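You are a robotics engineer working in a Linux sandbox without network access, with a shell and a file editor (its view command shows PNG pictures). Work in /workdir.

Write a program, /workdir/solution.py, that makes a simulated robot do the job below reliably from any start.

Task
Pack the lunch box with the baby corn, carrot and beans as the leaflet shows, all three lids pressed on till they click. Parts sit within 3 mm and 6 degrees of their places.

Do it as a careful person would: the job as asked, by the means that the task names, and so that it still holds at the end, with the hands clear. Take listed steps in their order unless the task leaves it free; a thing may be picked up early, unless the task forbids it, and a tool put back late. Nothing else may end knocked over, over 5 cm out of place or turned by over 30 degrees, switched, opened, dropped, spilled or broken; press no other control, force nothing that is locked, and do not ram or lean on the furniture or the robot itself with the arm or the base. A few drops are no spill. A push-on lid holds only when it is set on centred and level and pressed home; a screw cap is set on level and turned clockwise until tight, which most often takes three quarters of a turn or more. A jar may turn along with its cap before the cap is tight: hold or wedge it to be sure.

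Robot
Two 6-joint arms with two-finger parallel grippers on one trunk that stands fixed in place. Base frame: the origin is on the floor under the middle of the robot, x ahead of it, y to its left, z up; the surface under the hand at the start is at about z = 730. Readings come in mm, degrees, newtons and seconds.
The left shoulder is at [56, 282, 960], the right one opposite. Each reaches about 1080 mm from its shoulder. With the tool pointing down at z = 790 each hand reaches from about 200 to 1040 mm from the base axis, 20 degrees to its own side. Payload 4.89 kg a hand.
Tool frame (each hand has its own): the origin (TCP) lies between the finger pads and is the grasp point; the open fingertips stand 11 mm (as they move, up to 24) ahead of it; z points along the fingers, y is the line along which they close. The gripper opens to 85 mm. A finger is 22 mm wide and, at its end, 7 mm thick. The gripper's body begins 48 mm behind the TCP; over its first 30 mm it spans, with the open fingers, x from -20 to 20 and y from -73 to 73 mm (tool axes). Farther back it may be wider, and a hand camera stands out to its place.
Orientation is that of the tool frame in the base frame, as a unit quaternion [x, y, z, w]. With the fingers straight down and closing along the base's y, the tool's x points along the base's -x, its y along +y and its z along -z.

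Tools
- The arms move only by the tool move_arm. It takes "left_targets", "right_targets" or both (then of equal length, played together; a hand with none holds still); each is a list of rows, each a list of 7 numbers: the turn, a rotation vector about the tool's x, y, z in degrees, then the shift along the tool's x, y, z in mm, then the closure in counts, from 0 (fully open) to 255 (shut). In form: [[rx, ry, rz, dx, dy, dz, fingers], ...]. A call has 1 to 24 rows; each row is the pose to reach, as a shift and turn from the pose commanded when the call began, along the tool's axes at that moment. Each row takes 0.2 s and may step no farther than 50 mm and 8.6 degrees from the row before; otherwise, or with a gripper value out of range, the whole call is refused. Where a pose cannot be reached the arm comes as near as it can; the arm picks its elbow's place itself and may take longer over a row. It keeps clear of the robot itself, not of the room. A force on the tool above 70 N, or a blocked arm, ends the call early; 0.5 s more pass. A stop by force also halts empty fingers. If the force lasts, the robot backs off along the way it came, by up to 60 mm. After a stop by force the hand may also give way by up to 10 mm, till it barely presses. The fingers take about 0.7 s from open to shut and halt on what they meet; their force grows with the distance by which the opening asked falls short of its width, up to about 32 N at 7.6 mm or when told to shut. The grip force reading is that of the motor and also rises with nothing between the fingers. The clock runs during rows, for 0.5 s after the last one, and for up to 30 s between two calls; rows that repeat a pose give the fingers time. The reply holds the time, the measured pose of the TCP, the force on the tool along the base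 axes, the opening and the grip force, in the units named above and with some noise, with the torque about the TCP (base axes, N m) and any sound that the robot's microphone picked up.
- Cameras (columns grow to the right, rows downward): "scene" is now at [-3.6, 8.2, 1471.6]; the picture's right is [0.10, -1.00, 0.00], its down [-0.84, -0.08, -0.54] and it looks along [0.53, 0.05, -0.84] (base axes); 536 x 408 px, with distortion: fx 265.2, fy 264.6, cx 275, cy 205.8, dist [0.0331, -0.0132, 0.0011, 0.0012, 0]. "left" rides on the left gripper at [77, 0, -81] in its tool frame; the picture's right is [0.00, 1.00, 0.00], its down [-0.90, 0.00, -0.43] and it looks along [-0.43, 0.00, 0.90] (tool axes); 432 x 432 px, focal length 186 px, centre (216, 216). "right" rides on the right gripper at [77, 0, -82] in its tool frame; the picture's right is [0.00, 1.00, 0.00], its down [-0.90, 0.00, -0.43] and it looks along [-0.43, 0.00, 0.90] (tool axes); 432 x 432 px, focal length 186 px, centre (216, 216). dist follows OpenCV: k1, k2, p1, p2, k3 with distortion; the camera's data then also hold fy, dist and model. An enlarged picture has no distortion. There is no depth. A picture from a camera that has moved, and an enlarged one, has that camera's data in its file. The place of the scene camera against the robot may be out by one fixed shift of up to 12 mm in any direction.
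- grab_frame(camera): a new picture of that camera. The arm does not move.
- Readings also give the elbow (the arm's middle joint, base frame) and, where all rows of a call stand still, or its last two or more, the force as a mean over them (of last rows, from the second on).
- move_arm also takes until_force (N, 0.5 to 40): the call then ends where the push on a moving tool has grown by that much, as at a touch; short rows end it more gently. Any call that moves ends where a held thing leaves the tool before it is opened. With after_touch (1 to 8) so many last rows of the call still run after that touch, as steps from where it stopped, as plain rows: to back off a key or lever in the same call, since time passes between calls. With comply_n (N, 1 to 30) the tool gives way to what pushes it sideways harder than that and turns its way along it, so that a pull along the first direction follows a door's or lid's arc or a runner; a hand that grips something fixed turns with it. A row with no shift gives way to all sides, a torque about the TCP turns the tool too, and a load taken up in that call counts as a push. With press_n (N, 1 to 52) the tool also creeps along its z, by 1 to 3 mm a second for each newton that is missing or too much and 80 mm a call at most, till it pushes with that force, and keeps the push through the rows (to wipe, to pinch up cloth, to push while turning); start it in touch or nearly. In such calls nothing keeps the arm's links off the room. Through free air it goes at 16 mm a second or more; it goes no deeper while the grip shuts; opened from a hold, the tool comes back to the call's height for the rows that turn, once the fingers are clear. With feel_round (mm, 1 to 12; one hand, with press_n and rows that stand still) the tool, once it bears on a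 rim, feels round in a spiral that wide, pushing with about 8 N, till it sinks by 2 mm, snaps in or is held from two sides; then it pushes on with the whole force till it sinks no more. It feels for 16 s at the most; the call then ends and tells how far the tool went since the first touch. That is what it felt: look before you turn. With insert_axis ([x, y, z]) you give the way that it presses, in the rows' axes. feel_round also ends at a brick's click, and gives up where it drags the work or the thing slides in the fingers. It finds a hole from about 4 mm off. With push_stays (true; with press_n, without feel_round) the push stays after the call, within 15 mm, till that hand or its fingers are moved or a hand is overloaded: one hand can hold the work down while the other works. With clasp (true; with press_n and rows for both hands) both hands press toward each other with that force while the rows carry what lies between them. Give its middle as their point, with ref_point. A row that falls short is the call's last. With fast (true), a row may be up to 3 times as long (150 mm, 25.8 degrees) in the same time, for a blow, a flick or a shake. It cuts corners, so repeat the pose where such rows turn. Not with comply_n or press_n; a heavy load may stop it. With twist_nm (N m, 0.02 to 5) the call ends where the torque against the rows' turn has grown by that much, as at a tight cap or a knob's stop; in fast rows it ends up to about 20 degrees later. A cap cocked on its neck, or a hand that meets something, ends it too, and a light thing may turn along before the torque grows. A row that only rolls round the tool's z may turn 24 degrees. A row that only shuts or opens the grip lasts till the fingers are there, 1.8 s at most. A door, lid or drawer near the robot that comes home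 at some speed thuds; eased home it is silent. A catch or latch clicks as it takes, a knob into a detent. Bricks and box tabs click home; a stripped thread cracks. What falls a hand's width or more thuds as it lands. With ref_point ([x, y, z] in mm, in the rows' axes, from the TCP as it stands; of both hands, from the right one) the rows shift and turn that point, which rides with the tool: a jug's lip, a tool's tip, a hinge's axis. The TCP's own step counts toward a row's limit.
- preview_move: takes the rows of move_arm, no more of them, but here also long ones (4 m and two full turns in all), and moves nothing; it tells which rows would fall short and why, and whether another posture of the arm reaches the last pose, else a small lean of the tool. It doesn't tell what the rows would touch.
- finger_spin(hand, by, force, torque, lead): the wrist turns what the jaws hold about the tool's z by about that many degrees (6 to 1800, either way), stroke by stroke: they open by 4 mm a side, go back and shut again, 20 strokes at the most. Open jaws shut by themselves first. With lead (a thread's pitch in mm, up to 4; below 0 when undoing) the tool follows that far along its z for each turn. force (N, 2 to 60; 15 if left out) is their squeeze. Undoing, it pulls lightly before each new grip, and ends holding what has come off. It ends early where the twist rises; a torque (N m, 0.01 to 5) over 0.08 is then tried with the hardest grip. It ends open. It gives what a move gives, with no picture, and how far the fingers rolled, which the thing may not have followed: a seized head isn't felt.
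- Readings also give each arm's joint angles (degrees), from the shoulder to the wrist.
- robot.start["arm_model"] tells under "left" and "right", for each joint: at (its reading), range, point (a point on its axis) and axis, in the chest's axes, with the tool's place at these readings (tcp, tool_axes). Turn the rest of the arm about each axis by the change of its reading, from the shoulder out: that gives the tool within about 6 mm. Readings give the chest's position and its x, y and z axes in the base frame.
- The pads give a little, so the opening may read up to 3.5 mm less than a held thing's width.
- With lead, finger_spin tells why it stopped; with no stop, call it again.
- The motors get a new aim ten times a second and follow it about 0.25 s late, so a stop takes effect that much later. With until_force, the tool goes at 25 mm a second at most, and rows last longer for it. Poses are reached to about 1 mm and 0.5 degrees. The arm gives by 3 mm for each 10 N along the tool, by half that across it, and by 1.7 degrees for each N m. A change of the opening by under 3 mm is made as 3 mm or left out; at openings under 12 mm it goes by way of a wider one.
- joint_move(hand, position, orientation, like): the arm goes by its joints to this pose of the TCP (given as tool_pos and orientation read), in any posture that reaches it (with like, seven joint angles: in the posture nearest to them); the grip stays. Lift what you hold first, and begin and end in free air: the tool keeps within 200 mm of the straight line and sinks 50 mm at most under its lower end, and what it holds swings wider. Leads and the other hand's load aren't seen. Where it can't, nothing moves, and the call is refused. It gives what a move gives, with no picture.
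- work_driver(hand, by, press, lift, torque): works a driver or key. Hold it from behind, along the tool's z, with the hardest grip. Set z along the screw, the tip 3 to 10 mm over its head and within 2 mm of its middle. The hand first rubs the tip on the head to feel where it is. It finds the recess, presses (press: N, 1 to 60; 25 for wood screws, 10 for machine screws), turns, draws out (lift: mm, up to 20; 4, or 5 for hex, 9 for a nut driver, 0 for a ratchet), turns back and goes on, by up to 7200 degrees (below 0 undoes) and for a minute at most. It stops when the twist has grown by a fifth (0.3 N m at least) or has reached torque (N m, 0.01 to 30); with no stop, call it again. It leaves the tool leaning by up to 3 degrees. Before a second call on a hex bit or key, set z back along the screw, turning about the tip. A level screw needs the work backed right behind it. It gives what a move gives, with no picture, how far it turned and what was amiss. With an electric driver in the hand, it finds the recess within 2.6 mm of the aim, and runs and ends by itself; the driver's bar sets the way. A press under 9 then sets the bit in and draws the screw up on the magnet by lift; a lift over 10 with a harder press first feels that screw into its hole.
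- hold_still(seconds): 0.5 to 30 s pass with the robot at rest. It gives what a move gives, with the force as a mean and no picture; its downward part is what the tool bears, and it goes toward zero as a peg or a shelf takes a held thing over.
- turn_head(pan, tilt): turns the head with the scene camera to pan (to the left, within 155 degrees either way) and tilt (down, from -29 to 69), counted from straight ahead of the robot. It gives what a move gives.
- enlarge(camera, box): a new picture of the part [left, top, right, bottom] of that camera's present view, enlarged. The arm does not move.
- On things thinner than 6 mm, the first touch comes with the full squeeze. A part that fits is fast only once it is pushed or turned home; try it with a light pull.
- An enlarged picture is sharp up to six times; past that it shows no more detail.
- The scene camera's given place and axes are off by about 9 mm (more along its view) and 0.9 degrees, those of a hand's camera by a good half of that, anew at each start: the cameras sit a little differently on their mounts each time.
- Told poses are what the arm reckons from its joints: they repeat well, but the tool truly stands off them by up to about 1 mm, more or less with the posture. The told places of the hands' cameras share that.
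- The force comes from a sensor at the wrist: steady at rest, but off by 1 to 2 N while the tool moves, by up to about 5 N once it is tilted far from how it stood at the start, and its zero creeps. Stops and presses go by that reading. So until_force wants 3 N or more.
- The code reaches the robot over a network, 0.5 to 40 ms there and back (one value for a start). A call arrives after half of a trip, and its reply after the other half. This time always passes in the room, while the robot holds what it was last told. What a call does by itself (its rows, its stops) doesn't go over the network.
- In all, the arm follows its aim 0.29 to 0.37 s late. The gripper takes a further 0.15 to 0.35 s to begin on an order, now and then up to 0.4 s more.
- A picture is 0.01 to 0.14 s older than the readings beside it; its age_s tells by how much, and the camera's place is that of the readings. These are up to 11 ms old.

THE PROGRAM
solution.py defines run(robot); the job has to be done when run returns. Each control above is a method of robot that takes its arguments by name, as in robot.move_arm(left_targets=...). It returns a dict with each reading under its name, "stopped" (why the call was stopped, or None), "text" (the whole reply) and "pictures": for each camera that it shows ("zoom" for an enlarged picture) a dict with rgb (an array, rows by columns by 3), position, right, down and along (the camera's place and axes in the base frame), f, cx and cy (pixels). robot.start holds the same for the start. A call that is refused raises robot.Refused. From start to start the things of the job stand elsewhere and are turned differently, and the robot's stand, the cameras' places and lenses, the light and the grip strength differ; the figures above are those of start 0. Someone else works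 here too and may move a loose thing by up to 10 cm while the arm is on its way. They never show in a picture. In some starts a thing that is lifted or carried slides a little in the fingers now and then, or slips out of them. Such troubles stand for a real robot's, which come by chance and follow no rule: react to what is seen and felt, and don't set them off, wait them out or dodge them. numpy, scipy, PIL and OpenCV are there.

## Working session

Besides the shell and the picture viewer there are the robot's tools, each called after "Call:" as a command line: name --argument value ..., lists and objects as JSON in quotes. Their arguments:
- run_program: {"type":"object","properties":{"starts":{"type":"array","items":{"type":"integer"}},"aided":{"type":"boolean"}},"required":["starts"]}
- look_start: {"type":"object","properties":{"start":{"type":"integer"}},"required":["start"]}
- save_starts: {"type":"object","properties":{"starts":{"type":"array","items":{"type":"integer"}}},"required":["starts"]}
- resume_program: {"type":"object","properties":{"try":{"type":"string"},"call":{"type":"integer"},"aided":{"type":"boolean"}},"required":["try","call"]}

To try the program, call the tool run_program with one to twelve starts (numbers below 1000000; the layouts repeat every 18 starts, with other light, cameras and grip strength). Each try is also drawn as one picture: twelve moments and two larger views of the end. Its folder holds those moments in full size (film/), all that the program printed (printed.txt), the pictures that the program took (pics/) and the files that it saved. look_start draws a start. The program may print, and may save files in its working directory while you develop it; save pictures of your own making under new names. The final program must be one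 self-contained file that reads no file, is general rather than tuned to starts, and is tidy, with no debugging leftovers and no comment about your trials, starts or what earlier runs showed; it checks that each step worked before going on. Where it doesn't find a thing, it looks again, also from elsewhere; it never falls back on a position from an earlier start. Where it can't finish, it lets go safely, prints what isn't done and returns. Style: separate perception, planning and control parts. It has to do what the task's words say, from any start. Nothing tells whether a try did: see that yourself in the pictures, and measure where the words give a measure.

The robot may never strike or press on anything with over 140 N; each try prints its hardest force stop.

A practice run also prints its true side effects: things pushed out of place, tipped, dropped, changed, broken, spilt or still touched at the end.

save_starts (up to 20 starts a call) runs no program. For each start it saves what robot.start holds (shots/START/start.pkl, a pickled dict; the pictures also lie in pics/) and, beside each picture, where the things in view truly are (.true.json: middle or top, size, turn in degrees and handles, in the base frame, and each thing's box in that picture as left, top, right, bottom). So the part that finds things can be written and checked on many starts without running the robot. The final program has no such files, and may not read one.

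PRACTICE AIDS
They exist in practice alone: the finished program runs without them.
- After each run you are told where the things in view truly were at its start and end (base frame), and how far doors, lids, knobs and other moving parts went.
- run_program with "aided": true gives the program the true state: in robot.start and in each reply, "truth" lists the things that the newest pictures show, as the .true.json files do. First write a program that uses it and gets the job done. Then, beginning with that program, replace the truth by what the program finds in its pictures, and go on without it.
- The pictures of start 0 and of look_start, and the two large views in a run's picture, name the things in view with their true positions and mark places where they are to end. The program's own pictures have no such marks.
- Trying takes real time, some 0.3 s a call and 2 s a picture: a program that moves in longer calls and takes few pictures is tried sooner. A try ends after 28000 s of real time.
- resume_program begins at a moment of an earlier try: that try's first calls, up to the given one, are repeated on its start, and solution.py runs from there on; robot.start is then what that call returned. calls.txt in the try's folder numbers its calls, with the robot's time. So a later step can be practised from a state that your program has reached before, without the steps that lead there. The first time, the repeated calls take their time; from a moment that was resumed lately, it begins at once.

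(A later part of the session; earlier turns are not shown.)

Call:
run_program --starts '[124,125,126,127,128,129,130,131,132,133,134,135]'

```text
start 124: the program ran to its end; ended at 1798 s after 1209 calls; force stops 0; side effects: none; picture: runs/045_start124/film.png
truly, at the start (base frame, mm): divider middle [647.0, 55.0, 757.0], turned 0.0 degrees; divider middle [647.0, -95.0, 757.0], turned 0.0 degrees; baby corn cob middle [735.0, 355.0, 745.0], turned 18.0 degrees; carrot baton middle [495.0, 379.0, 748.0], turned 30.0 degrees; trimmed bean middle [648.0, 397.0, 743.0], turned 72.0 degrees; baby corn cob middle [663.0, 195.0, 749.0], turned 123.0 degrees; carrot baton middle [410.0, 8.0, 748.0], turned -141.0 degrees; trimmed bean middle [644.0, 278.0, 747.0], turned -5.0 degrees; baby corn cob middle [566.0, 146.0, 749.0], turned -103.0 degrees; carrot baton middle [409.0, 104.0, 748.0], turned -14.0 degrees; trimmed bean middle [539.0, 303.0, 747.0], turned 119.0 degrees; sauce pot middle [401.0, -91.0, 753.0], turned 76.0 degrees; short chopstick middle [415.0, -295.0, 754.0], turned -90.0 degrees; short chopstick middle [455.0, -295.0, 754.0], turned -90.0 degrees; sauce pot lid middle [503.0, -270.0, 748.0], turned -90.0 degrees; lunch box lid middle [674.0, -383.0, 752.0], turned 72.0 degrees
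truly, at the end (base frame, mm): divider middle [528.0, -28.0, 761.0], turned 90.0 degrees; divider middle [529.0, 21.0, 761.0], turned -90.0 degrees; baby corn cob middle [527.0, 32.0, 753.0], turned 1.0 degrees; carrot baton middle [529.0, -4.0, 752.0], turned 0.0 degrees; trimmed bean middle [529.0, -51.0, 751.0], turned 1.0 degrees; baby corn cob middle [529.0, 69.0, 753.0], turned -1.0 degrees; carrot baton middle [528.0, 11.0, 752.0], turned -180.0 degrees; trimmed bean middle [528.0, -39.0, 751.0], turned 0.0 degrees; baby corn cob middle [528.0, 52.0, 753.0], turned 0.0 degrees; carrot baton middle [528.0, -17.0, 752.0], turned 0.0 degrees; trimmed bean middle [530.0, -63.0, 751.0], turned -180.0 degrees; sauce pot middle [529.0, -96.0, 757.0], turned 66.0 degrees; sauce pot lid middle [529.0, -96.0, 770.0], turned -145.0 degrees; lunch box lid middle [529.0, -18.0, 792.0], turned -90.0 degrees; chopstick cover middle [529.0, -18.0, 798.0], turned -90.0 degrees
1043 row 1 (right): the held thing left the tool
1091 the box lid did not click
1209 Not done: baby corn (lies off its place)

start 125: the program ran to its end; ended at 1446 s after 2050 calls; force stops 0; side effects: none; picture: runs/045_start125/film.png
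truly, at the start (base frame, mm): divider middle [747.0, 5.0, 757.0], turned 0.0 degrees; divider middle [747.0, -145.0, 757.0], turned 0.0 degrees; baby corn cob middle [744.0, 224.0, 749.0], turned -173.0 degrees; carrot baton middle [777.0, 88.0, 748.0], turned 96.0 degrees; trimmed bean middle [532.0, 214.0, 747.0], turned -174.0 degrees; baby corn cob middle [883.0, 164.0, 737.0], turned -89.0 degrees; carrot baton middle [468.0, 80.0, 736.0], turned 93.0 degrees; trimmed bean middle [563.0, 345.0, 743.0], turned 59.0 degrees; baby corn cob middle [785.0, -31.0, 749.0], turned 86.0 degrees; carrot baton middle [616.0, 145.0, 748.0], turned 161.0 degrees; trimmed bean middle [512.0, 86.0, 747.0], turned 108.0 degrees; sauce pot middle [469.0, -121.0, 748.0], turned -151.0 degrees; short chopstick middle [515.0, -345.0, 754.0], turned -90.0 degrees; short chopstick middle [555.0, -345.0, 754.0], turned -90.0 degrees; sauce pot lid middle [603.0, -320.0, 748.0], turned -90.0 degrees; lunch box lid middle [779.0, -444.0, 751.0], turned -95.0 degrees
truly, at the end (base frame, mm): divider middle [646.0, -6.0, 774.0], turned 0.0 degrees; divider middle [620.0, -30.0, 761.0], turned -90.0 degrees; baby corn cob middle [743.0, 224.0, 749.0], turned -173.0 degrees; carrot baton middle [775.0, 87.0, 748.0], turned 96.0 degrees; trimmed bean middle [531.0, 215.0, 747.0], turned -174.0 degrees; baby corn cob middle [883.0, 164.0, 737.0], turned -89.0 degrees; carrot baton middle [468.0, 80.0, 736.0], turned 93.0 degrees; trimmed bean middle [563.0, 346.0, 743.0], turned 58.0 degrees; baby corn cob middle [782.0, -32.0, 749.0], turned 85.0 degrees; carrot baton middle [615.0, 145.0, 748.0], turned 160.0 degrees; trimmed bean middle [510.0, 87.0, 747.0], turned 108.0 degrees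; sauce pot middle [466.0, -120.0, 748.0], turned -151.0 degrees; short chopstick middle [511.0, -344.0, 754.0], turned -90.0 degrees; short chopstick middle [551.0, -344.0, 754.0], turned -90.0 degrees; sauce pot lid middle [599.0, -320.0, 748.0], turned -90.0 degrees; lunch box lid middle [771.0, -444.0, 751.0], turned -90.0 degrees
120 row 4 (left): the held thing left the tool
172 the divider is not where it was
358 the divider is not where it was
496 the divider is not where it was
637 the divider is not where it was
776 the divider is not where it was
923 the divider is not where it was
1063 the divider is not where it was
1168 the fingers missed the divider
1269 the fingers could not get at the divider
1373 the fingers could not get at the divider
1473 the fingers could not get at the divider
1505 the fingers missed the divider
1640 the divider is not where it was
1786 the divider is not where it was
1905 the fingers missed the divider
2047 Giving up: the divider is not where it was
2050 Not done: divider, baby corn, baby corn, baby corn, carrot, carrot, carrot, bean, bean, be

start 126: the program ran to its end; ended at 915 s after 694 calls; force stops 0; side effects: none; picture: runs/045_start126/film.png
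truly, at the start (base frame, mm): divider middle [597.0, 55.0, 757.0], turned 0.0 degrees; divider middle [597.0, -95.0, 757.0], turned 0.0 degrees; baby corn cob middle [404.0, 251.0, 749.0], turned -67.0 degrees; carrot baton middle [475.0, 290.0, 748.0], turned 63.0 degrees; trimmed bean middle [585.0, 401.0, 735.0], turned 0.0 degrees; baby corn cob middle [542.0, 195.0, 749.0], turned 171.0 degrees; carrot baton middle [361.0, 390.0, 745.0], turned 76.0 degrees; trimmed bean middle [360.0, 41.0, 747.0], turned -57.0 degrees; baby corn cob middle [672.0, 286.0, 749.0], turned 27.0 degrees; carrot baton middle [367.0, -61.0, 748.0], turned -82.0 degrees; trimmed bean middle [455.0, 382.0, 747.0], turned -128.0 degrees; sauce pot middle [319.0, -265.0, 748.0], turned -138.0 degrees; short chopstick middle [365.0, -295.0, 754.0], turned -90.0 degrees; short chopstick middle [405.0, -295.0, 754.0], turned -90.0 degrees; sauce pot lid middle [449.0, -344.0, 748.0], turned 179.0 degrees; lunch box lid middle [646.0, -342.0, 752.0], turned 7.0 degrees
truly, at the end (base frame, mm): divider middle [473.0, 21.0, 761.0], turned 90.0 degrees; divider middle [473.0, -29.0, 761.0], turned -90.0 degrees; baby corn cob middle [474.0, 34.0, 753.0], turned 2.0 degrees; carrot baton middle [474.0, -4.0, 752.0], turned 0.0 degrees; trimmed bean middle [473.0, -38.0, 751.0], turned 0.0 degrees; baby corn cob middle [473.0, 68.0, 753.0], turned -1.0 degrees; carrot baton middle [473.0, -18.0, 752.0], turned 1.0 degrees; trimmed bean middle [474.0, -51.0, 751.0], turned 0.0 degrees; baby corn cob middle [474.0, 52.0, 753.0], turned 0.0 degrees; carrot baton middle [474.0, 10.0, 752.0], turned 0.0 degrees; trimmed bean middle [474.0, -65.0, 751.0], turned -180.0 degrees; sauce pot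 middle [475.0, -97.0, 757.0], turned -169.0 degrees; sauce pot lid middle [475.0, -97.0, 770.0], turned 119.0 degrees; lunch box lid middle [473.0, -18.0, 792.0], turned 90.0 degrees; chopstick cover middle [473.0, -18.0, 798.0], turned -90.0 degrees
158 the baby corn has to be taken afresh
492 the sauce pot has to be taken afresh
694 The lunch box is packed and all three lids clicked.

start 127: the program ran to its end; ended at 952 s after 699 calls; force stops 0; side effects: none; picture: runs/045_start127/film.png
truly, at the start (base frame, mm): divider middle [647.0, 5.0, 757.0], turned 0.0 degrees; divider middle [647.0, -145.0, 757.0], turned 0.0 degrees; baby corn cob middle [727.0, 203.0, 748.0], turned -138.0 degrees; carrot baton middle [733.0, 304.0, 745.0], turned 133.0 degrees; trimmed bean middle [435.0, 232.0, 747.0], turned 112.0 degrees; baby corn cob middle [723.0, -33.0, 749.0], turned 54.0 degrees; carrot baton middle [410.0, 42.0, 748.0], turned -40.0 degrees; trimmed bean middle [366.0, 197.0, 735.0], turned -104.0 degrees; baby corn cob middle [627.0, 147.0, 749.0], turned 69.0 degrees; carrot baton middle [400.0, -96.0, 748.0], turned 44.0 degrees; trimmed bean middle [583.0, 347.0, 743.0], turned -105.0 degrees; sauce pot middle [707.0, -190.0, 753.0], turned 43.0 degrees; short chopstick middle [415.0, -345.0, 754.0], turned -90.0 degrees; short chopstick middle [455.0, -345.0, 754.0], turned -90.0 degrees; sauce pot lid middle [503.0, -320.0, 748.0], turned -90.0 degrees; lunch box lid middle [663.0, -345.0, 752.0], turned -90.0 degrees
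truly, at the end (base frame, mm): divider middle [522.0, -81.0, 761.0], turned -90.0 degrees; divider middle [522.0, -30.0, 761.0], turned -90.0 degrees; baby corn cob middle [522.0, 0.0, 753.0], turned 1.0 degrees; carrot baton middle [522.0, -42.0, 752.0], turned -180.0 degrees; trimmed bean middle [522.0, -91.0, 751.0], turned -180.0 degrees; baby corn cob middle [523.0, 17.0, 753.0], turned -1.0 degrees; carrot baton middle [523.0, -70.0, 752.0], turned 0.0 degrees; trimmed bean middle [522.0, -104.0, 751.0], turned 0.0 degrees; baby corn cob middle [523.0, -16.0, 753.0], turned -1.0 degrees; carrot baton middle [523.0, -56.0, 752.0], turned 0.0 degrees; trimmed bean middle [523.0, -116.0, 751.0], turned 180.0 degrees; sauce pot middle [523.0, -149.0, 757.0], turned 13.0 degrees; short chopstick middle [528.0, -70.0, 795.0], turned -90.0 degrees; short chopstick middle [518.0, -71.0, 795.0], turned -90.0 degrees; sauce pot lid middle [523.0, -149.0, 770.0], turned -145.0 degrees; lunch box lid middle [523.0, -71.0, 792.0], turned -90.0 degrees
656 the fingers missed the chopstick cover
699 The lunch box is packed and all three lids clicked.

start 128: the program ran to its end; ended at 1018 s after 754 calls; force stops 0; side effects: none; picture: runs/045_start128/film.png
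truly, at the start (base frame, mm): divider middle [597.0, -45.0, 757.0], turned 0.0 degrees; divider middle [597.0, -195.0, 757.0], turned 0.0 degrees; baby corn cob middle [642.0, 231.0, 749.0], turned 56.0 degrees; carrot baton middle [632.0, 125.0, 748.0], turned -70.0 degrees; trimmed bean middle [440.0, 259.0, 747.0], turned 2.0 degrees; baby corn cob middle [551.0, 137.0, 749.0], turned -149.0 degrees; carrot baton middle [534.0, 285.0, 747.0], turned -111.0 degrees; trimmed bean middle [377.0, 207.0, 747.0], turned 12.0 degrees; baby corn cob middle [697.0, 7.0, 737.0], turned 79.0 degrees; carrot baton middle [343.0, -81.0, 748.0], turned -68.0 degrees; trimmed bean middle [434.0, 148.0, 747.0], turned -35.0 degrees; sauce pot middle [339.0, -217.0, 753.0], turned 109.0 degrees; short chopstick middle [365.0, -395.0, 754.0], turned -90.0 degrees; short chopstick middle [405.0, -395.0, 754.0], turned -90.0 degrees; sauce pot lid middle [453.0, -370.0, 748.0], turned -90.0 degrees; lunch box lid middle [613.0, -395.0, 752.0], turned -90.0 degrees
truly, at the end (base frame, mm): divider middle [474.0, -82.0, 761.0], turned 90.0 degrees; divider middle [474.0, -131.0, 761.0], turned -90.0 degrees; baby corn cob middle [474.0, -66.0, 753.0], turned 1.0 degrees; carrot baton middle [474.0, -121.0, 752.0], turned 0.0 degrees; trimmed bean middle [474.0, -155.0, 751.0], turned 0.0 degrees; baby corn cob middle [475.0, -34.0, 753.0], turned -2.0 degrees; carrot baton middle [474.0, -93.0, 752.0], turned -180.0 degrees; trimmed bean middle [474.0, -167.0, 751.0], turned 0.0 degrees; baby corn cob middle [474.0, -50.0, 753.0], turned 0.0 degrees; carrot baton middle [474.0, -107.0, 752.0], turned 0.0 degrees; trimmed bean middle [475.0, -143.0, 751.0], turned 0.0 degrees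; sauce pot middle [474.0, -199.0, 757.0], turned 99.0 degrees; sauce pot lid middle [474.0, -199.0, 770.0], turned -150.0 degrees; lunch box lid middle [474.0, -122.0, 792.0], turned -90.0 degrees; chopstick cover middle [474.0, -122.0, 798.0], turned -90.0 degrees; lunch box middle [474.0, -122.0, 764.0], turned -90.0 degrees
754 The lunch box is packed and all three lids clicked.

start 129: the program ran to its end; ended at 924 s after 711 calls; force stops 0; side effects: none; picture: runs/045_start129/film.png
truly, at the start (base frame, mm): divider middle [747.0, 105.0, 757.0], turned 0.0 degrees; divider middle [747.0, -45.0, 757.0], turned 0.0 degrees; baby corn cob middle [735.0, 405.0, 749.0], turned -122.0 degrees; carrot baton middle [541.0, 232.0, 748.0], turned -103.0 degrees; trimmed bean middle [512.0, 310.0, 747.0], turned 32.0 degrees; baby corn cob middle [843.0, 415.0, 743.0], turned 39.0 degrees; carrot baton middle [776.0, 311.0, 748.0], turned -144.0 degrees; trimmed bean middle [522.0, 415.0, 747.0], turned 156.0 degrees; baby corn cob middle [646.0, 176.0, 749.0], turned -144.0 degrees; carrot baton middle [487.0, 92.0, 748.0], turned 89.0 degrees; trimmed bean middle [608.0, 445.0, 744.0], turned 102.0 degrees; sauce pot middle [490.0, 4.0, 753.0], turned 0.0 degrees; short chopstick middle [515.0, -245.0, 754.0], turned -90.0 degrees; short chopstick middle [555.0, -245.0, 754.0], turned -90.0 degrees; sauce pot lid middle [603.0, -220.0, 748.0], turned -90.0 degrees; lunch box lid middle [792.0, -319.0, 752.0], turned 68.0 degrees
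truly, at the end (base frame, mm): divider middle [623.0, 69.0, 761.0], turned 90.0 degrees; divider middle [623.0, 18.0, 761.0], turned 90.0 degrees; baby corn cob middle [624.0, 81.0, 753.0], turned 3.0 degrees; carrot baton middle [624.0, 30.0, 752.0], turned -180.0 degrees; trimmed bean middle [624.0, 9.0, 751.0], turned 0.0 degrees; baby corn cob middle [623.0, 116.0, 753.0], turned 1.0 degrees; carrot baton middle [624.0, 58.0, 752.0], turned -180.0 degrees; trimmed bean middle [623.0, -4.0, 751.0], turned -180.0 degrees; baby corn cob middle [624.0, 98.0, 753.0], turned 0.0 degrees; carrot baton middle [623.0, 44.0, 752.0], turned 180.0 degrees; trimmed bean middle [624.0, -16.0, 751.0], turned 0.0 degrees; sauce pot middle [624.0, -49.0, 757.0], turned 10.0 degrees; short chopstick middle [629.0, 29.0, 795.0], turned -90.0 degrees; short chopstick middle [619.0, 31.0, 795.0], turned -90.0 degrees; sauce pot lid middle [624.0, -49.0, 770.0], turned -146.0 degrees; lunch box lid middle [623.0, 29.0, 792.0], turned 90.0 degrees
251 the baby corn has to be taken afresh
358 the carrot touched down too early
391 the bean touched down too early
489 the bean touched down too early
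711 The lunch box is packed and all three lids clicked.

start 130: the program ran to its end; ended at 925 s after 673 calls; force stops 0; side effects: none; picture: runs/045_start130/film.png
truly, at the start (base frame, mm): divider middle [547.0, 55.0, 757.0], turned 0.0 degrees; divider middle [547.0, -95.0, 757.0], turned 0.0 degrees; baby corn cob middle [537.0, 362.0, 749.0], turned 106.0 degrees; carrot baton middle [604.0, 278.0, 748.0], turned -98.0 degrees; trimmed bean middle [430.0, 394.0, 744.0], turned 96.0 degrees; baby corn cob middle [352.0, 213.0, 749.0], turned 59.0 degrees; carrot baton middle [553.0, 199.0, 748.0], turned -118.0 degrees; trimmed bean middle [630.0, 381.0, 735.0], turned -88.0 degrees; baby corn cob middle [289.0, -46.0, 749.0], turned 82.0 degrees; carrot baton middle [636.0, 135.0, 744.0], turned -116.0 degrees; trimmed bean middle [331.0, 349.0, 747.0], turned -29.0 degrees; sauce pot middle [329.0, -138.0, 753.0], turned -84.0 degrees; short chopstick middle [315.0, -295.0, 754.0], turned -90.0 degrees; short chopstick middle [355.0, -295.0, 754.0], turned -90.0 degrees; sauce pot lid middle [403.0, -270.0, 748.0], turned -90.0 degrees; lunch box lid middle [588.0, -378.0, 752.0], turned -113.0 degrees
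truly, at the end (base frame, mm): divider middle [423.0, 21.0, 761.0], turned 90.0 degrees; divider middle [423.0, -29.0, 761.0], turned -90.0 degrees; baby corn cob middle [423.0, 68.0, 753.0], turned -1.0 degrees; carrot baton middle [424.0, -19.0, 752.0], turned -180.0 degrees; trimmed bean middle [422.0, -64.0, 751.0], turned 1.0 degrees; baby corn cob middle [423.0, 52.0, 753.0], turned 0.0 degrees; carrot baton middle [424.0, 9.0, 752.0], turned 180.0 degrees; trimmed bean middle [424.0, -52.0, 751.0], turned -180.0 degrees; baby corn cob middle [423.0, 36.0, 753.0], turned 1.0 degrees; carrot baton middle [423.0, -4.0, 752.0], turned 179.0 degrees; trimmed bean middle [423.0, -40.0, 751.0], turned 0.0 degrees; sauce pot middle [424.0, -97.0, 757.0], turned -73.0 degrees; sauce pot lid middle [424.0, -97.0, 770.0], turned -140.0 degrees; lunch box lid middle [423.0, -19.0, 792.0], turned -90.0 degrees; chopstick cover middle [423.0, -19.0, 798.0], turned -90.0 degrees
673 The lunch box is packed and all three lids clicked.

start 131: the program ran to its end; ended at 965 s after 711 calls; force stops 0; side effects: none; picture: runs/045_start131/film.png
truly, at the start (base frame, mm): divider middle [747.0, 55.0, 757.0], turned 0.0 degrees; divider middle [747.0, -95.0, 757.0], turned 0.0 degrees; baby corn cob middle [809.0, 243.0, 749.0], turned 85.0 degrees; carrot baton middle [756.0, 395.0, 745.0], turned -112.0 degrees; trimmed bean middle [748.0, 237.0, 747.0], turned -121.0 degrees; baby corn cob middle [512.0, 390.0, 737.0], turned 4.0 degrees; carrot baton middle [652.0, 369.0, 748.0], turned -46.0 degrees; trimmed bean middle [602.0, 141.0, 747.0], turned -169.0 degrees; baby corn cob middle [523.0, 282.0, 749.0], turned 81.0 degrees; carrot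 baton middle [476.0, 73.0, 745.0], turned -72.0 degrees; trimmed bean middle [794.0, -17.0, 747.0], turned -45.0 degrees; sauce pot middle [513.0, -115.0, 753.0], turned -47.0 degrees; short chopstick middle [515.0, -295.0, 754.0], turned -90.0 degrees; short chopstick middle [555.0, -295.0, 754.0], turned -90.0 degrees; sauce pot lid middle [603.0, -270.0, 748.0], turned -90.0 degrees; lunch box lid middle [765.0, -341.0, 752.0], turned -83.0 degrees
truly, at the end (base frame, mm): divider middle [624.0, -29.0, 761.0], turned 90.0 degrees; divider middle [623.0, 20.0, 761.0], turned -90.0 degrees; baby corn cob middle [624.0, 68.0, 753.0], turned -1.0 degrees; carrot baton middle [624.0, -5.0, 752.0], turned -180.0 degrees; trimmed bean middle [624.0, -52.0, 751.0], turned 180.0 degrees; baby corn cob middle [624.0, 35.0, 753.0], turned 0.0 degrees; carrot baton middle [624.0, 9.0, 752.0], turned 0.0 degrees; trimmed bean middle [624.0, -65.0, 751.0], turned -180.0 degrees; baby corn cob middle [623.0, 51.0, 753.0], turned 0.0 degrees; carrot baton middle [623.0, -19.0, 752.0], turned 0.0 degrees; trimmed bean middle [624.0, -40.0, 751.0], turned 0.0 degrees; sauce pot middle [624.0, -97.0, 757.0], turned -57.0 degrees; sauce pot lid middle [624.0, -97.0, 770.0], turned -141.0 degrees; lunch box lid middle [624.0, -20.0, 792.0], turned -90.0 degrees; chopstick cover middle [624.0, -20.0, 798.0], turned -90.0 degrees
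193 the baby corn has to be taken afresh
711 The lunch box is packed and all three lids clicked.

start 132: the program ran to its end; ended at 1000 s after 768 calls; force stops 0; side effects: none; picture: runs/045_start132/film.png
truly, at the start (base frame, mm): divider middle [597.0, 5.0, 757.0], turned 0.0 degrees; divider middle [597.0, -145.0, 757.0], turned 0.0 degrees; baby corn cob middle [701.0, 161.0, 737.0], turned -124.0 degrees; carrot baton middle [411.0, 107.0, 748.0], turned 86.0 degrees; trimmed bean middle [346.0, 159.0, 747.0], turned -44.0 degrees; baby corn cob middle [656.0, -100.0, 749.0], turned 73.0 degrees; carrot baton middle [497.0, 332.0, 748.0], turned 103.0 degrees; trimmed bean middle [601.0, 325.0, 747.0], turned -17.0 degrees; baby corn cob middle [647.0, 24.0, 749.0], turned 123.0 degrees; carrot baton middle [480.0, 111.0, 748.0], turned 82.0 degrees; trimmed bean middle [320.0, 28.0, 735.0], turned 86.0 degrees; sauce pot middle [372.0, -165.0, 753.0], turned 88.0 degrees; short chopstick middle [365.0, -345.0, 754.0], turned -90.0 degrees; short chopstick middle [405.0, -345.0, 754.0], turned -90.0 degrees; sauce pot lid middle [453.0, -320.0, 748.0], turned -90.0 degrees; lunch box lid middle [600.0, -397.0, 752.0], turned 85.0 degrees
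truly, at the end (base frame, mm): divider middle [474.0, -30.0, 761.0], turned -90.0 degrees; divider middle [474.0, -81.0, 761.0], turned -90.0 degrees; baby corn cob middle [474.0, 16.0, 753.0], turned -2.0 degrees; carrot baton middle [474.0, -56.0, 752.0], turned 180.0 degrees; trimmed bean middle [474.0, -116.0, 751.0], turned 0.0 degrees; baby corn cob middle [474.0, -16.0, 753.0], turned 0.0 degrees; carrot baton middle [475.0, -42.0, 752.0], turned 0.0 degrees; trimmed bean middle [474.0, -90.0, 751.0], turned 0.0 degrees; baby corn cob middle [474.0, 0.0, 753.0], turned 0.0 degrees; carrot baton middle [474.0, -70.0, 752.0], turned 0.0 degrees; trimmed bean middle [474.0, -103.0, 751.0], turned 180.0 degrees; sauce pot middle [474.0, -149.0, 757.0], turned 58.0 degrees; short chopstick middle [479.0, -71.0, 795.0], turned -90.0 degrees; short chopstick middle [469.0, -70.0, 795.0], turned -90.0 degrees; sauce pot lid middle [474.0, -149.0, 770.0], turned -145.0 degrees; lunch box lid middle [474.0, -71.0, 792.0], turned 90.0 degrees
171 the baby corn has to be taken afresh
389 the carrot is not where it was
532 the bean has to be taken afresh
768 The lunch box is packed and all three lids clicked.

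start 133: the program ran to its end; ended at 892 s after 678 calls; force stops 0; side effects: none; picture: runs/045_start133/film.png
truly, at the start (base frame, mm): divider middle [547.0, 55.0, 757.0], turned 0.0 degrees; divider middle [547.0, -95.0, 757.0], turned 0.0 degrees; baby corn cob middle [309.0, 147.0, 749.0], turned -160.0 degrees; carrot baton middle [444.0, 358.0, 748.0], turned 99.0 degrees; trimmed bean middle [548.0, 196.0, 747.0], turned -170.0 degrees; baby corn cob middle [604.0, 18.0, 749.0], turned -134.0 degrees; carrot baton middle [633.0, 378.0, 736.0], turned 131.0 degrees; trimmed bean middle [509.0, 356.0, 747.0], turned -35.0 degrees; baby corn cob middle [586.0, 146.0, 749.0], turned -3.0 degrees; carrot baton middle [288.0, -8.0, 748.0], turned -83.0 degrees; trimmed bean middle [304.0, 410.0, 735.0], turned -151.0 degrees; sauce pot middle [285.0, -134.0, 753.0], turned 53.0 degrees; short chopstick middle [315.0, -295.0, 754.0], turned -90.0 degrees; short chopstick middle [355.0, -295.0, 754.0], turned -90.0 degrees; sauce pot lid middle [403.0, -270.0, 748.0], turned -90.0 degrees; lunch box lid middle [563.0, -295.0, 752.0], turned -90.0 degrees
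truly, at the end (base frame, mm): divider middle [424.0, -30.0, 761.0], turned 90.0 degrees; divider middle [424.0, 20.0, 761.0], turned -90.0 degrees; baby corn cob middle [423.0, 51.0, 753.0], turned 1.0 degrees; carrot baton middle [425.0, -20.0, 752.0], turned 0.0 degrees; trimmed bean middle [425.0, -66.0, 751.0], turned -180.0 degrees; baby corn cob middle [424.0, 67.0, 753.0], turned 0.0 degrees; carrot baton middle [424.0, -5.0, 752.0], turned 180.0 degrees; trimmed bean middle [425.0, -41.0, 751.0], turned 0.0 degrees; baby corn cob middle [424.0, 36.0, 753.0], turned 2.0 degrees; carrot baton middle [424.0, 8.0, 752.0], turned 0.0 degrees; trimmed bean middle [424.0, -53.0, 751.0], turned 180.0 degrees; sauce pot middle [424.0, -98.0, 757.0], turned 43.0 degrees; sauce pot lid middle [424.0, -98.0, 770.0], turned -150.0 degrees; lunch box lid middle [424.0, -20.0, 792.0], turned -90.0 degrees; chopstick cover middle [424.0, -20.0, 798.0], turned -90.0 degrees
678 The lunch box is packed and all three lids clicked.

start 134: the program ran to its end; ended at 1012 s after 758 calls; force stops 0; side effects: none; picture: runs/045_start134/film.png
truly, at the start (base frame, mm): divider middle [697.0, 55.0, 757.0], turned 0.0 degrees; divider middle [697.0, -95.0, 757.0], turned 0.0 degrees; baby corn cob middle [724.0, 415.0, 737.0], turned 160.0 degrees; carrot baton middle [446.0, 363.0, 748.0], turned 16.0 degrees; trimmed bean middle [624.0, 337.0, 747.0], turned -79.0 degrees; baby corn cob middle [677.0, 235.0, 749.0], turned 153.0 degrees; carrot baton middle [780.0, 284.0, 746.0], turned 169.0 degrees; trimmed bean middle [536.0, 206.0, 747.0], turned 13.0 degrees; baby corn cob middle [477.0, 280.0, 749.0], turned 16.0 degrees; carrot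 baton middle [668.0, 25.0, 748.0], turned -85.0 degrees; trimmed bean middle [449.0, 77.0, 747.0], turned -37.0 degrees; sauce pot middle [436.0, -46.0, 753.0], turned -180.0 degrees; short chopstick middle [465.0, -295.0, 754.0], turned -90.0 degrees; short chopstick middle [505.0, -295.0, 754.0], turned -90.0 degrees; sauce pot lid middle [553.0, -270.0, 748.0], turned -90.0 degrees; lunch box lid middle [713.0, -295.0, 752.0], turned -90.0 degrees
truly, at the end (base frame, mm): divider middle [572.0, 17.0, 761.0], turned 90.0 degrees; divider middle [572.0, -33.0, 761.0], turned -90.0 degrees; baby corn cob middle [573.0, 48.0, 753.0], turned 0.0 degrees; carrot baton middle [573.0, -22.0, 752.0], turned 0.0 degrees; trimmed bean middle [573.0, -43.0, 751.0], turned -180.0 degrees; baby corn cob middle [573.0, 65.0, 753.0], turned -1.0 degrees; carrot baton middle [572.0, -8.0, 752.0], turned -180.0 degrees; trimmed bean middle [574.0, -68.0, 751.0], turned 0.0 degrees; baby corn cob middle [574.0, 33.0, 753.0], turned 2.0 degrees; carrot baton middle [573.0, 7.0, 752.0], turned 0.0 degrees; trimmed bean middle [573.0, -55.0, 751.0], turned 0.0 degrees; sauce pot middle [573.0, -101.0, 757.0], turned -180.0 degrees; short chopstick middle [579.0, -22.0, 795.0], turned -90.0 degrees; short chopstick middle [568.0, -22.0, 795.0], turned -90.0 degrees; sauce pot lid middle [573.0, -101.0, 770.0], turned -110.0 degrees; lunch box lid middle [573.0, -22.0, 792.0], turned -90.0 degrees
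758 The lunch box is packed and all three lids clicked.

start 135: the program ran to its end; ended at 975 s after 749 calls; force stops 0; side effects: none; picture: runs/045_start135/film.png
truly, at the start (base frame, mm): divider middle [597.0, 155.0, 757.0], turned 0.0 degrees; divider middle [597.0, 5.0, 757.0], turned 0.0 degrees; baby corn cob middle [681.0, 401.0, 746.0], turned -22.0 degrees; carrot baton middle [632.0, 311.0, 748.0], turned -136.0 degrees; trimmed bean middle [314.0, 352.0, 735.0], turned -70.0 degrees; baby corn cob middle [451.0, 263.0, 749.0], turned 159.0 degrees; carrot baton middle [680.0, 142.0, 746.0], turned 10.0 degrees; trimmed bean middle [409.0, 522.0, 735.0], turned -3.0 degrees; baby corn cob middle [627.0, 22.0, 749.0], turned -98.0 degrees; carrot baton middle [458.0, 363.0, 748.0], turned -11.0 degrees; trimmed bean middle [390.0, -34.0, 747.0], turned -87.0 degrees; sauce pot middle [453.0, -85.0, 753.0], turned -90.0 degrees; short chopstick middle [365.0, -195.0, 754.0], turned -90.0 degrees; short chopstick middle [405.0, -195.0, 754.0], turned -90.0 degrees; sauce pot lid middle [453.0, -170.0, 748.0], turned -90.0 degrees; lunch box lid middle [613.0, -195.0, 752.0], turned -90.0 degrees
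truly, at the end (base frame, mm): divider middle [474.0, 121.0, 761.0], turned 90.0 degrees; divider middle [473.0, 71.0, 761.0], turned 90.0 degrees; baby corn cob middle [474.0, 168.0, 753.0], turned -1.0 degrees; carrot baton middle [475.0, 82.0, 752.0], turned 180.0 degrees; trimmed bean middle [474.0, 36.0, 751.0], turned -179.0 degrees; baby corn cob middle [473.0, 152.0, 753.0], turned 0.0 degrees; carrot baton middle [474.0, 110.0, 752.0], turned 0.0 degrees; trimmed bean middle [474.0, 49.0, 751.0], turned 0.0 degrees; baby corn cob middle [474.0, 136.0, 753.0], turned 2.0 degrees; carrot baton middle [474.0, 96.0, 752.0], turned 0.0 degrees; trimmed bean middle [474.0, 61.0, 751.0], turned 0.0 degrees; sauce pot middle [474.0, 3.0, 757.0], turned -130.0 degrees; sauce pot lid middle [474.0, 3.0, 770.0], turned -131.0 degrees; lunch box lid middle [474.0, 81.0, 792.0], turned -90.0 degrees; chopstick cover middle [474.0, 81.0, 798.0], turned -90.0 degrees; green tray middle [473.0, -685.0, 745.0], turned -90.0 degrees
87 row 5 (left): the held thing left the tool
170 the baby corn has to be taken afresh
489 the bean has to be taken afresh
582 the fingers missed the sauce pot lid
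749 The lunch box is packed and all three lids clicked.
```

```bash
cd /workdir && grep -E "=====|ROW baby|PRINT|RELEASE" runs/045_start124/log.txt | sed -E 's/ [0-9]+s\]/]/; s/true \[\] ?//; s/, /,/g; s/\.0\b//g' | cut -c1-170 | head -70
```

```text
[70] ===== divider [0,40,-2.5,0]
[101] ===== divider [0,-10,-2.5,0]
[130] ===== baby corn [0,87.4,-10.8,0]
[146] RELEASE [-0.3,-10.5,-0.8,-0.6]
[158] ROW baby corn v82 [[0.6,-10.7,0]] PUSH 40 [523.6,67,773.8,-0.1,-0,0] [523.1,79.7,773.8,-0.1,-0,0]
[169] ROW baby corn v84 [[0.4,-0.1,-1.4]] 
[169] ===== baby corn [0,54.4,-10.8,0]
[184] RELEASE [-14.7,9.4,18.8,-21.1]
[198] ROW baby corn v91 [[0.4,-0.1,-1.5],[-1.1,-5,-1.5]] ROLL 25 [521.4,13.6,784.5,-1.5,-0,-3] [521.8,25.5,784.5,-1.5,-0,-3]
[210] ROW baby corn v93 [[0.5,-0.1,-1.5],[-1.1,-4.7,-0.9]] ROLL 25 [521.7,13.8,784.5,-0.9,-0,-3] [521.9,25.7,784.5,-0.9,-0,-3]
[222] ROW baby corn v95 [[0.5,-0.1,-1.4],[-1.1,-4.7,-1.1]] ROLL 25 [521.7,13.9,784.5,-1.2,-0,-3] [521.9,25.8,784.5,-1.2,-0,-3]
[233] ROW baby corn v97 [[0.4,-0.1,-1.5],[-1.3,-4.7,-1]] ROLL 25 [521.6,13.8,784.5,-1,-0,-3] [521.8,25.8,784.5,-1,-0,-3]
[249] ROW baby corn v99 [[0.5,-0.1,-1.4],[-1.2,-4.9,-0.8]] ROLL 25 [521.4,13.8,784.5,-0.8,-0,-3] [521.6,25.7,784.5,-0.8,-0,-3]
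[263] ROW baby corn v101 [[0.5,-0.1,-1.4],[-1.3,-4.9,-0.7]] ROLL 25 [521.7,13.4,784.5,-0.7,-0,-3] [521.8,25.4,784.5,-0.7,-0,-3]
[275] ROW baby corn v103 [[0.4,-0.1,-1.4],[-1.5,-4.8,-0.1]] ROLL 25 [521.5,13.8,784.5,-0.2,-0,-3] [521.5,25.7,784.5,-0.2,-0,-3]
[287] ROW baby corn v105 [[0.5,-0.1,-1.4],[-1.4,-4.8,-0.5]] ROLL 25 [521.6,13.8,784.5,-0.5,-0,-3] [521.8,25.8,784.5,-0.5,-0,-3]
[301] ROW baby corn v107 [[0.6,-0,-1.4],[-1.4,-4.7,-0.3]] ROLL 25 [521.5,14,784.5,-0.3,-0,-3] [521.6,25.9,784.5,-0.3,-0,-3]
[314] ROW baby corn v109 [[0.5,-0,-1.4],[-1.4,-4.7,-0.5]] ROLL 25 [521.5,13.9,784.5,-0.6,-0,-3] [521.6,25.8,784.5,-0.6,-0,-3]
[326] ROW baby corn v111 [[0.4,-0.1,-1.4],[-1.6,-4.8,-0.4]] ROLL 25 [521.3,13.6,784.5,-0.5,-0,-3] [521.4,25.5,784.5,-0.5,-0,-3]
[338] ROW baby corn v113 [[0.5,-0.2,-1.4],[-1.6,-4.7,-0.1]] ROLL 25 [521.3,13.9,784.5,-0.2,-0,-3] [521.3,25.8,784.5,-0.2,-0,-3]
[349] ===== baby corn [0,70.9,-10.8,0]
[365] RELEASE [-8.3,-0.4,12.9,-13.1]
[373] ROW baby corn v122 [[0.4,-0.3,-1.3],[-1.6,-4.7,-0.3],[-0.1,-0.4,0.1]] ROLL 25 [521.4,13.6,784.5,-0.3,-0,-3] [521.5,25.5,784.5,-0.3,-0,-3]
[383] ROW baby corn v124 [[0.3,-0.2,-1.4],[-1.6,-4.6,0],[-0.1,-0.4,0.1]] ROLL 25 [521.6,13.8,784.5,-0,-0,-3] [521.6,25.7,784.5,-0,-0,-3]
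[396] ROW baby corn v126 [[0.4,-0.2,-1.3],[-1.6,-4.7,-0.1],[-0.1,-0.4,0.1]] ROLL 25 [521.5,14.1,784.5,-0.1,-0,-3] [521.5,26,784.5,-0.1,-0,-3]
[407] ROW baby corn v128 [[0.3,-0.3,-1.3],[-1.6,-4.7,0.1],[-0.2,-0.5,0.1]] ROLL 25 [521.4,13.9,784.5,0,-0,-3] [521.4,25.8,784.5,0,-0,-3]
[426] ROW baby corn v130 [[0.4,-0.3,-1.3],[-1.6,-4.8,0.2],[-0.1,-0.5,0.1]] ROLL 25 [521.7,13.9,784.5,0.2,-0,-3] [521.7,25.8,784.5,0.2,-0,-3]
[437] ROW baby corn v132 [[0.4,-0.2,-1.4],[-1.5,-4.7,0.2],[-0.1,-0.4,0.1]] ROLL 25 [521.5,13.8,784.5,0.1,-0,-3] [521.4,25.7,784.5,0.1,-0,-3]
[451] ROW baby corn v134 [[0.3,-0.2,-1.4],[-1.7,-4.6,0.1],[-0.2,-0.4,0.1]] ROLL 25 [521.6,13.8,784.5,0,-0,-3] [521.6,25.8,784.5,0,-0,-3]
[461] ROW baby corn v136 [[0.4,-0.2,-1.4],[-1.7,-4.6,0.5],[-0.1,-0.4,0.1]] ROLL 25 [521.5,14,784.5,0.5,-0,-3] [521.4,25.9,784.5,0.5,-0,-3]
[471] ROW baby corn v138 [[0.4,-0.1,-1.3],[-1.7,-4.5,0.4],[-0.1,-0.3,0.1]] ROLL 25 [521.5,14.1,784.5,0.3,-0,-3] [521.4,26.1,784.5,0.3,-0,-3]
[484] ROW baby corn v140 [[0.4,-0.3,-1.4],[-1.8,-4.6,0.2],[-0.2,-0.5,0.1]] ROLL 25 [521.2,13.9,784.5,0.2,-0,-3] [521.2,25.8,784.5,0.2,-0,-3]
[493] ROW baby corn v142 [[0.4,-0.2,-1.4],[-1.9,-4.7,-0.8],[-0.1,-0.4,0.1]] ROLL 25 [521.1,14,784.5,-0.8,-0,-3] [521.3,26,784.5,-0.8,-0,-3]
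[504] ROW baby corn v144 [[0.4,-0.2,-1.4],[-1.8,-4.8,-1],[-0.1,-0.4,0.1]] ROLL 25 [521.1,13.9,784.5,-1.1,-0,-3] [521.3,25.9,784.5,-1.1,-0,-3]
[513] ===== carrot [0,28.8,-12,0]
[529] RELEASE [-12.6,-12,17.7,-18]
[549] ===== carrot [0,0.8,-12,0]
[564] RELEASE [-24.9,0,28.4,-30.8]
[572] ===== carrot [0,14.8,-12,0]
[587] RELEASE [-12.6,0.1,17.7,-18]
[599] ===== bean [0,-20.2,-13,0]
[614] RELEASE [-13.5,-12,20.6,-20]
[719] ===== bean [0,-45,-13,0]
[734] RELEASE [-24.4,0.1,30.5,-31.5]
[743] ===== bean [0,-32.6,-13,0]
[758] RELEASE [-13.5,0,20.4,-20.2]
[768] ===== sauce pot [0,-78,-6.5,-90]
[797] ===== sauce pot lid [0,0,12.5,0]
[827] ===== box lid [0,0,27.5,90]
[837] ROW baby corn v225 [[0.3,-0.1,-1.2],[-1.9,-4.6,-0.3],[-0.2,-0.3,0.2]] ROLL 25 [521.6,13.2,784.5,-0.3,-0,-3] [521.7,25.1,784.5,-0.3,-0,-3]
[850] ROW baby corn v227 [[0.4,-0.1,-1.2],[-1.9,-4.6,-0.2],[-0.2,-0.4,0.2]] ROLL 25 [521.6,13.2,784.5,-0.1,-0,-3] [521.7,25.1,784.5,-0.1,-0,-3]
[863] ROW baby corn v229 [[0.4,-0.1,-1.2],[-1.9,-4.7,-0.3],[-0.2,-0.4,0.1]] ROLL 25 [521.7,13.3,784.5,-0.2,-0,-3] [521.7,25.2,784.5,-0.2,-0,-3]
[877] ROW baby corn v231 [[0.4,-0.1,-1.3],[-1.9,-4.6,0.2],[-0.1,-0.4,0.1]] ROLL 25 [521.7,13.2,784.5,0.2,-0,-3] [521.6,25.2,784.5,0.2,-0,-3]
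[888] ROW baby corn v233 [[0.4,-0.1,-1.2],[-1.8,-4.5,0.1],[-0.2,-0.3,0.1]] ROLL 25 [522,13.3,784.5,0.2,-0,-3] [521.9,25.2,784.5,0.2,-0,-3]
[898] ROW baby corn v235 [[0.5,-0.1,-1.3],[-1.8,-4.5,0.1],[-0.1,-0.3,0.2]] ROLL 25 [521.9,13.5,784.5,0.2,-0,-3] [521.9,25.4,784.5,0.2,-0,-3]
[908] ROW baby corn v237 [[0.3,-0.1,-1.2],[-1.8,-4.3,0.4],[-0.2,-0.3,0.1]] ROLL 25 [522,13.6,784.5,0.5,-0,-3] [521.9,25.5,784.5,0.5,-0,-3]
[921] ROW baby corn v239 [[0.4,-0.1,-1.3],[-1.8,-4.5,0.5],[-0.1,-0.3,0.2]] ROLL 25 [521.9,13.4,784.5,0.5,-0,-3] [521.8,25.4,784.5,0.5,-0,-3]
[935] ROW baby corn v241 [[0.3,-0.1,-1.3],[-1.8,-4.3,0.6],[-0.2,-0.4,0.1]] ROLL 25 [522.1,13.5,784.5,0.6,-0,-3] [522,25.4,784.5,0.6,-0,-3]
[947] ROW baby corn v243 [[0.4,-0.1,-1.2],[-1.9,-4.2,0.7],[-0.2,-0.3,0.1]] ROLL 25 [522.1,13.6,784.5,0.8,-0,-3] [522,25.6,784.5,0.8,-0,-3]
[961] ROW baby corn v245 [[0.4,-0.1,-1.3],[-1.9,-4.3,0.5],[-0.1,-0.3,0.1]] ROLL 25 [522.1,13.7,784.5,0.6,-0,-3] [522,25.6,784.5,0.6,-0,-3]
[973] ROW baby corn v247 [[0.4,-0.1,-1.2],[-1.9,-4.2,0.6],[-0.2,-0.3,0.1]] ROLL 25 [522.2,13.4,784.5,0.7,-0,-3] [522.1,25.4,784.5,0.7,-0,-3]
[1043] PRINT Trying again: stopped in row 1 (right hand): the held thing left the tool; the commanded pose is now the measured one
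[1045] ===== box lid [0,0,27.5,90]
[1091] PRINT Trying again: the box lid did not click
[1093] ===== box lid [0,0,27.5,90]
[1123] ===== chopstick [0,4.7,3.5,180]
[1141] RELEASE [0,0,11.5,0.2]
[1150] ===== chopstick [0,-4.7,3.5,180]
[1166] RELEASE [0,0,12,-0]
[1175] ===== chopstick cover [0,0,6.5,0]
```

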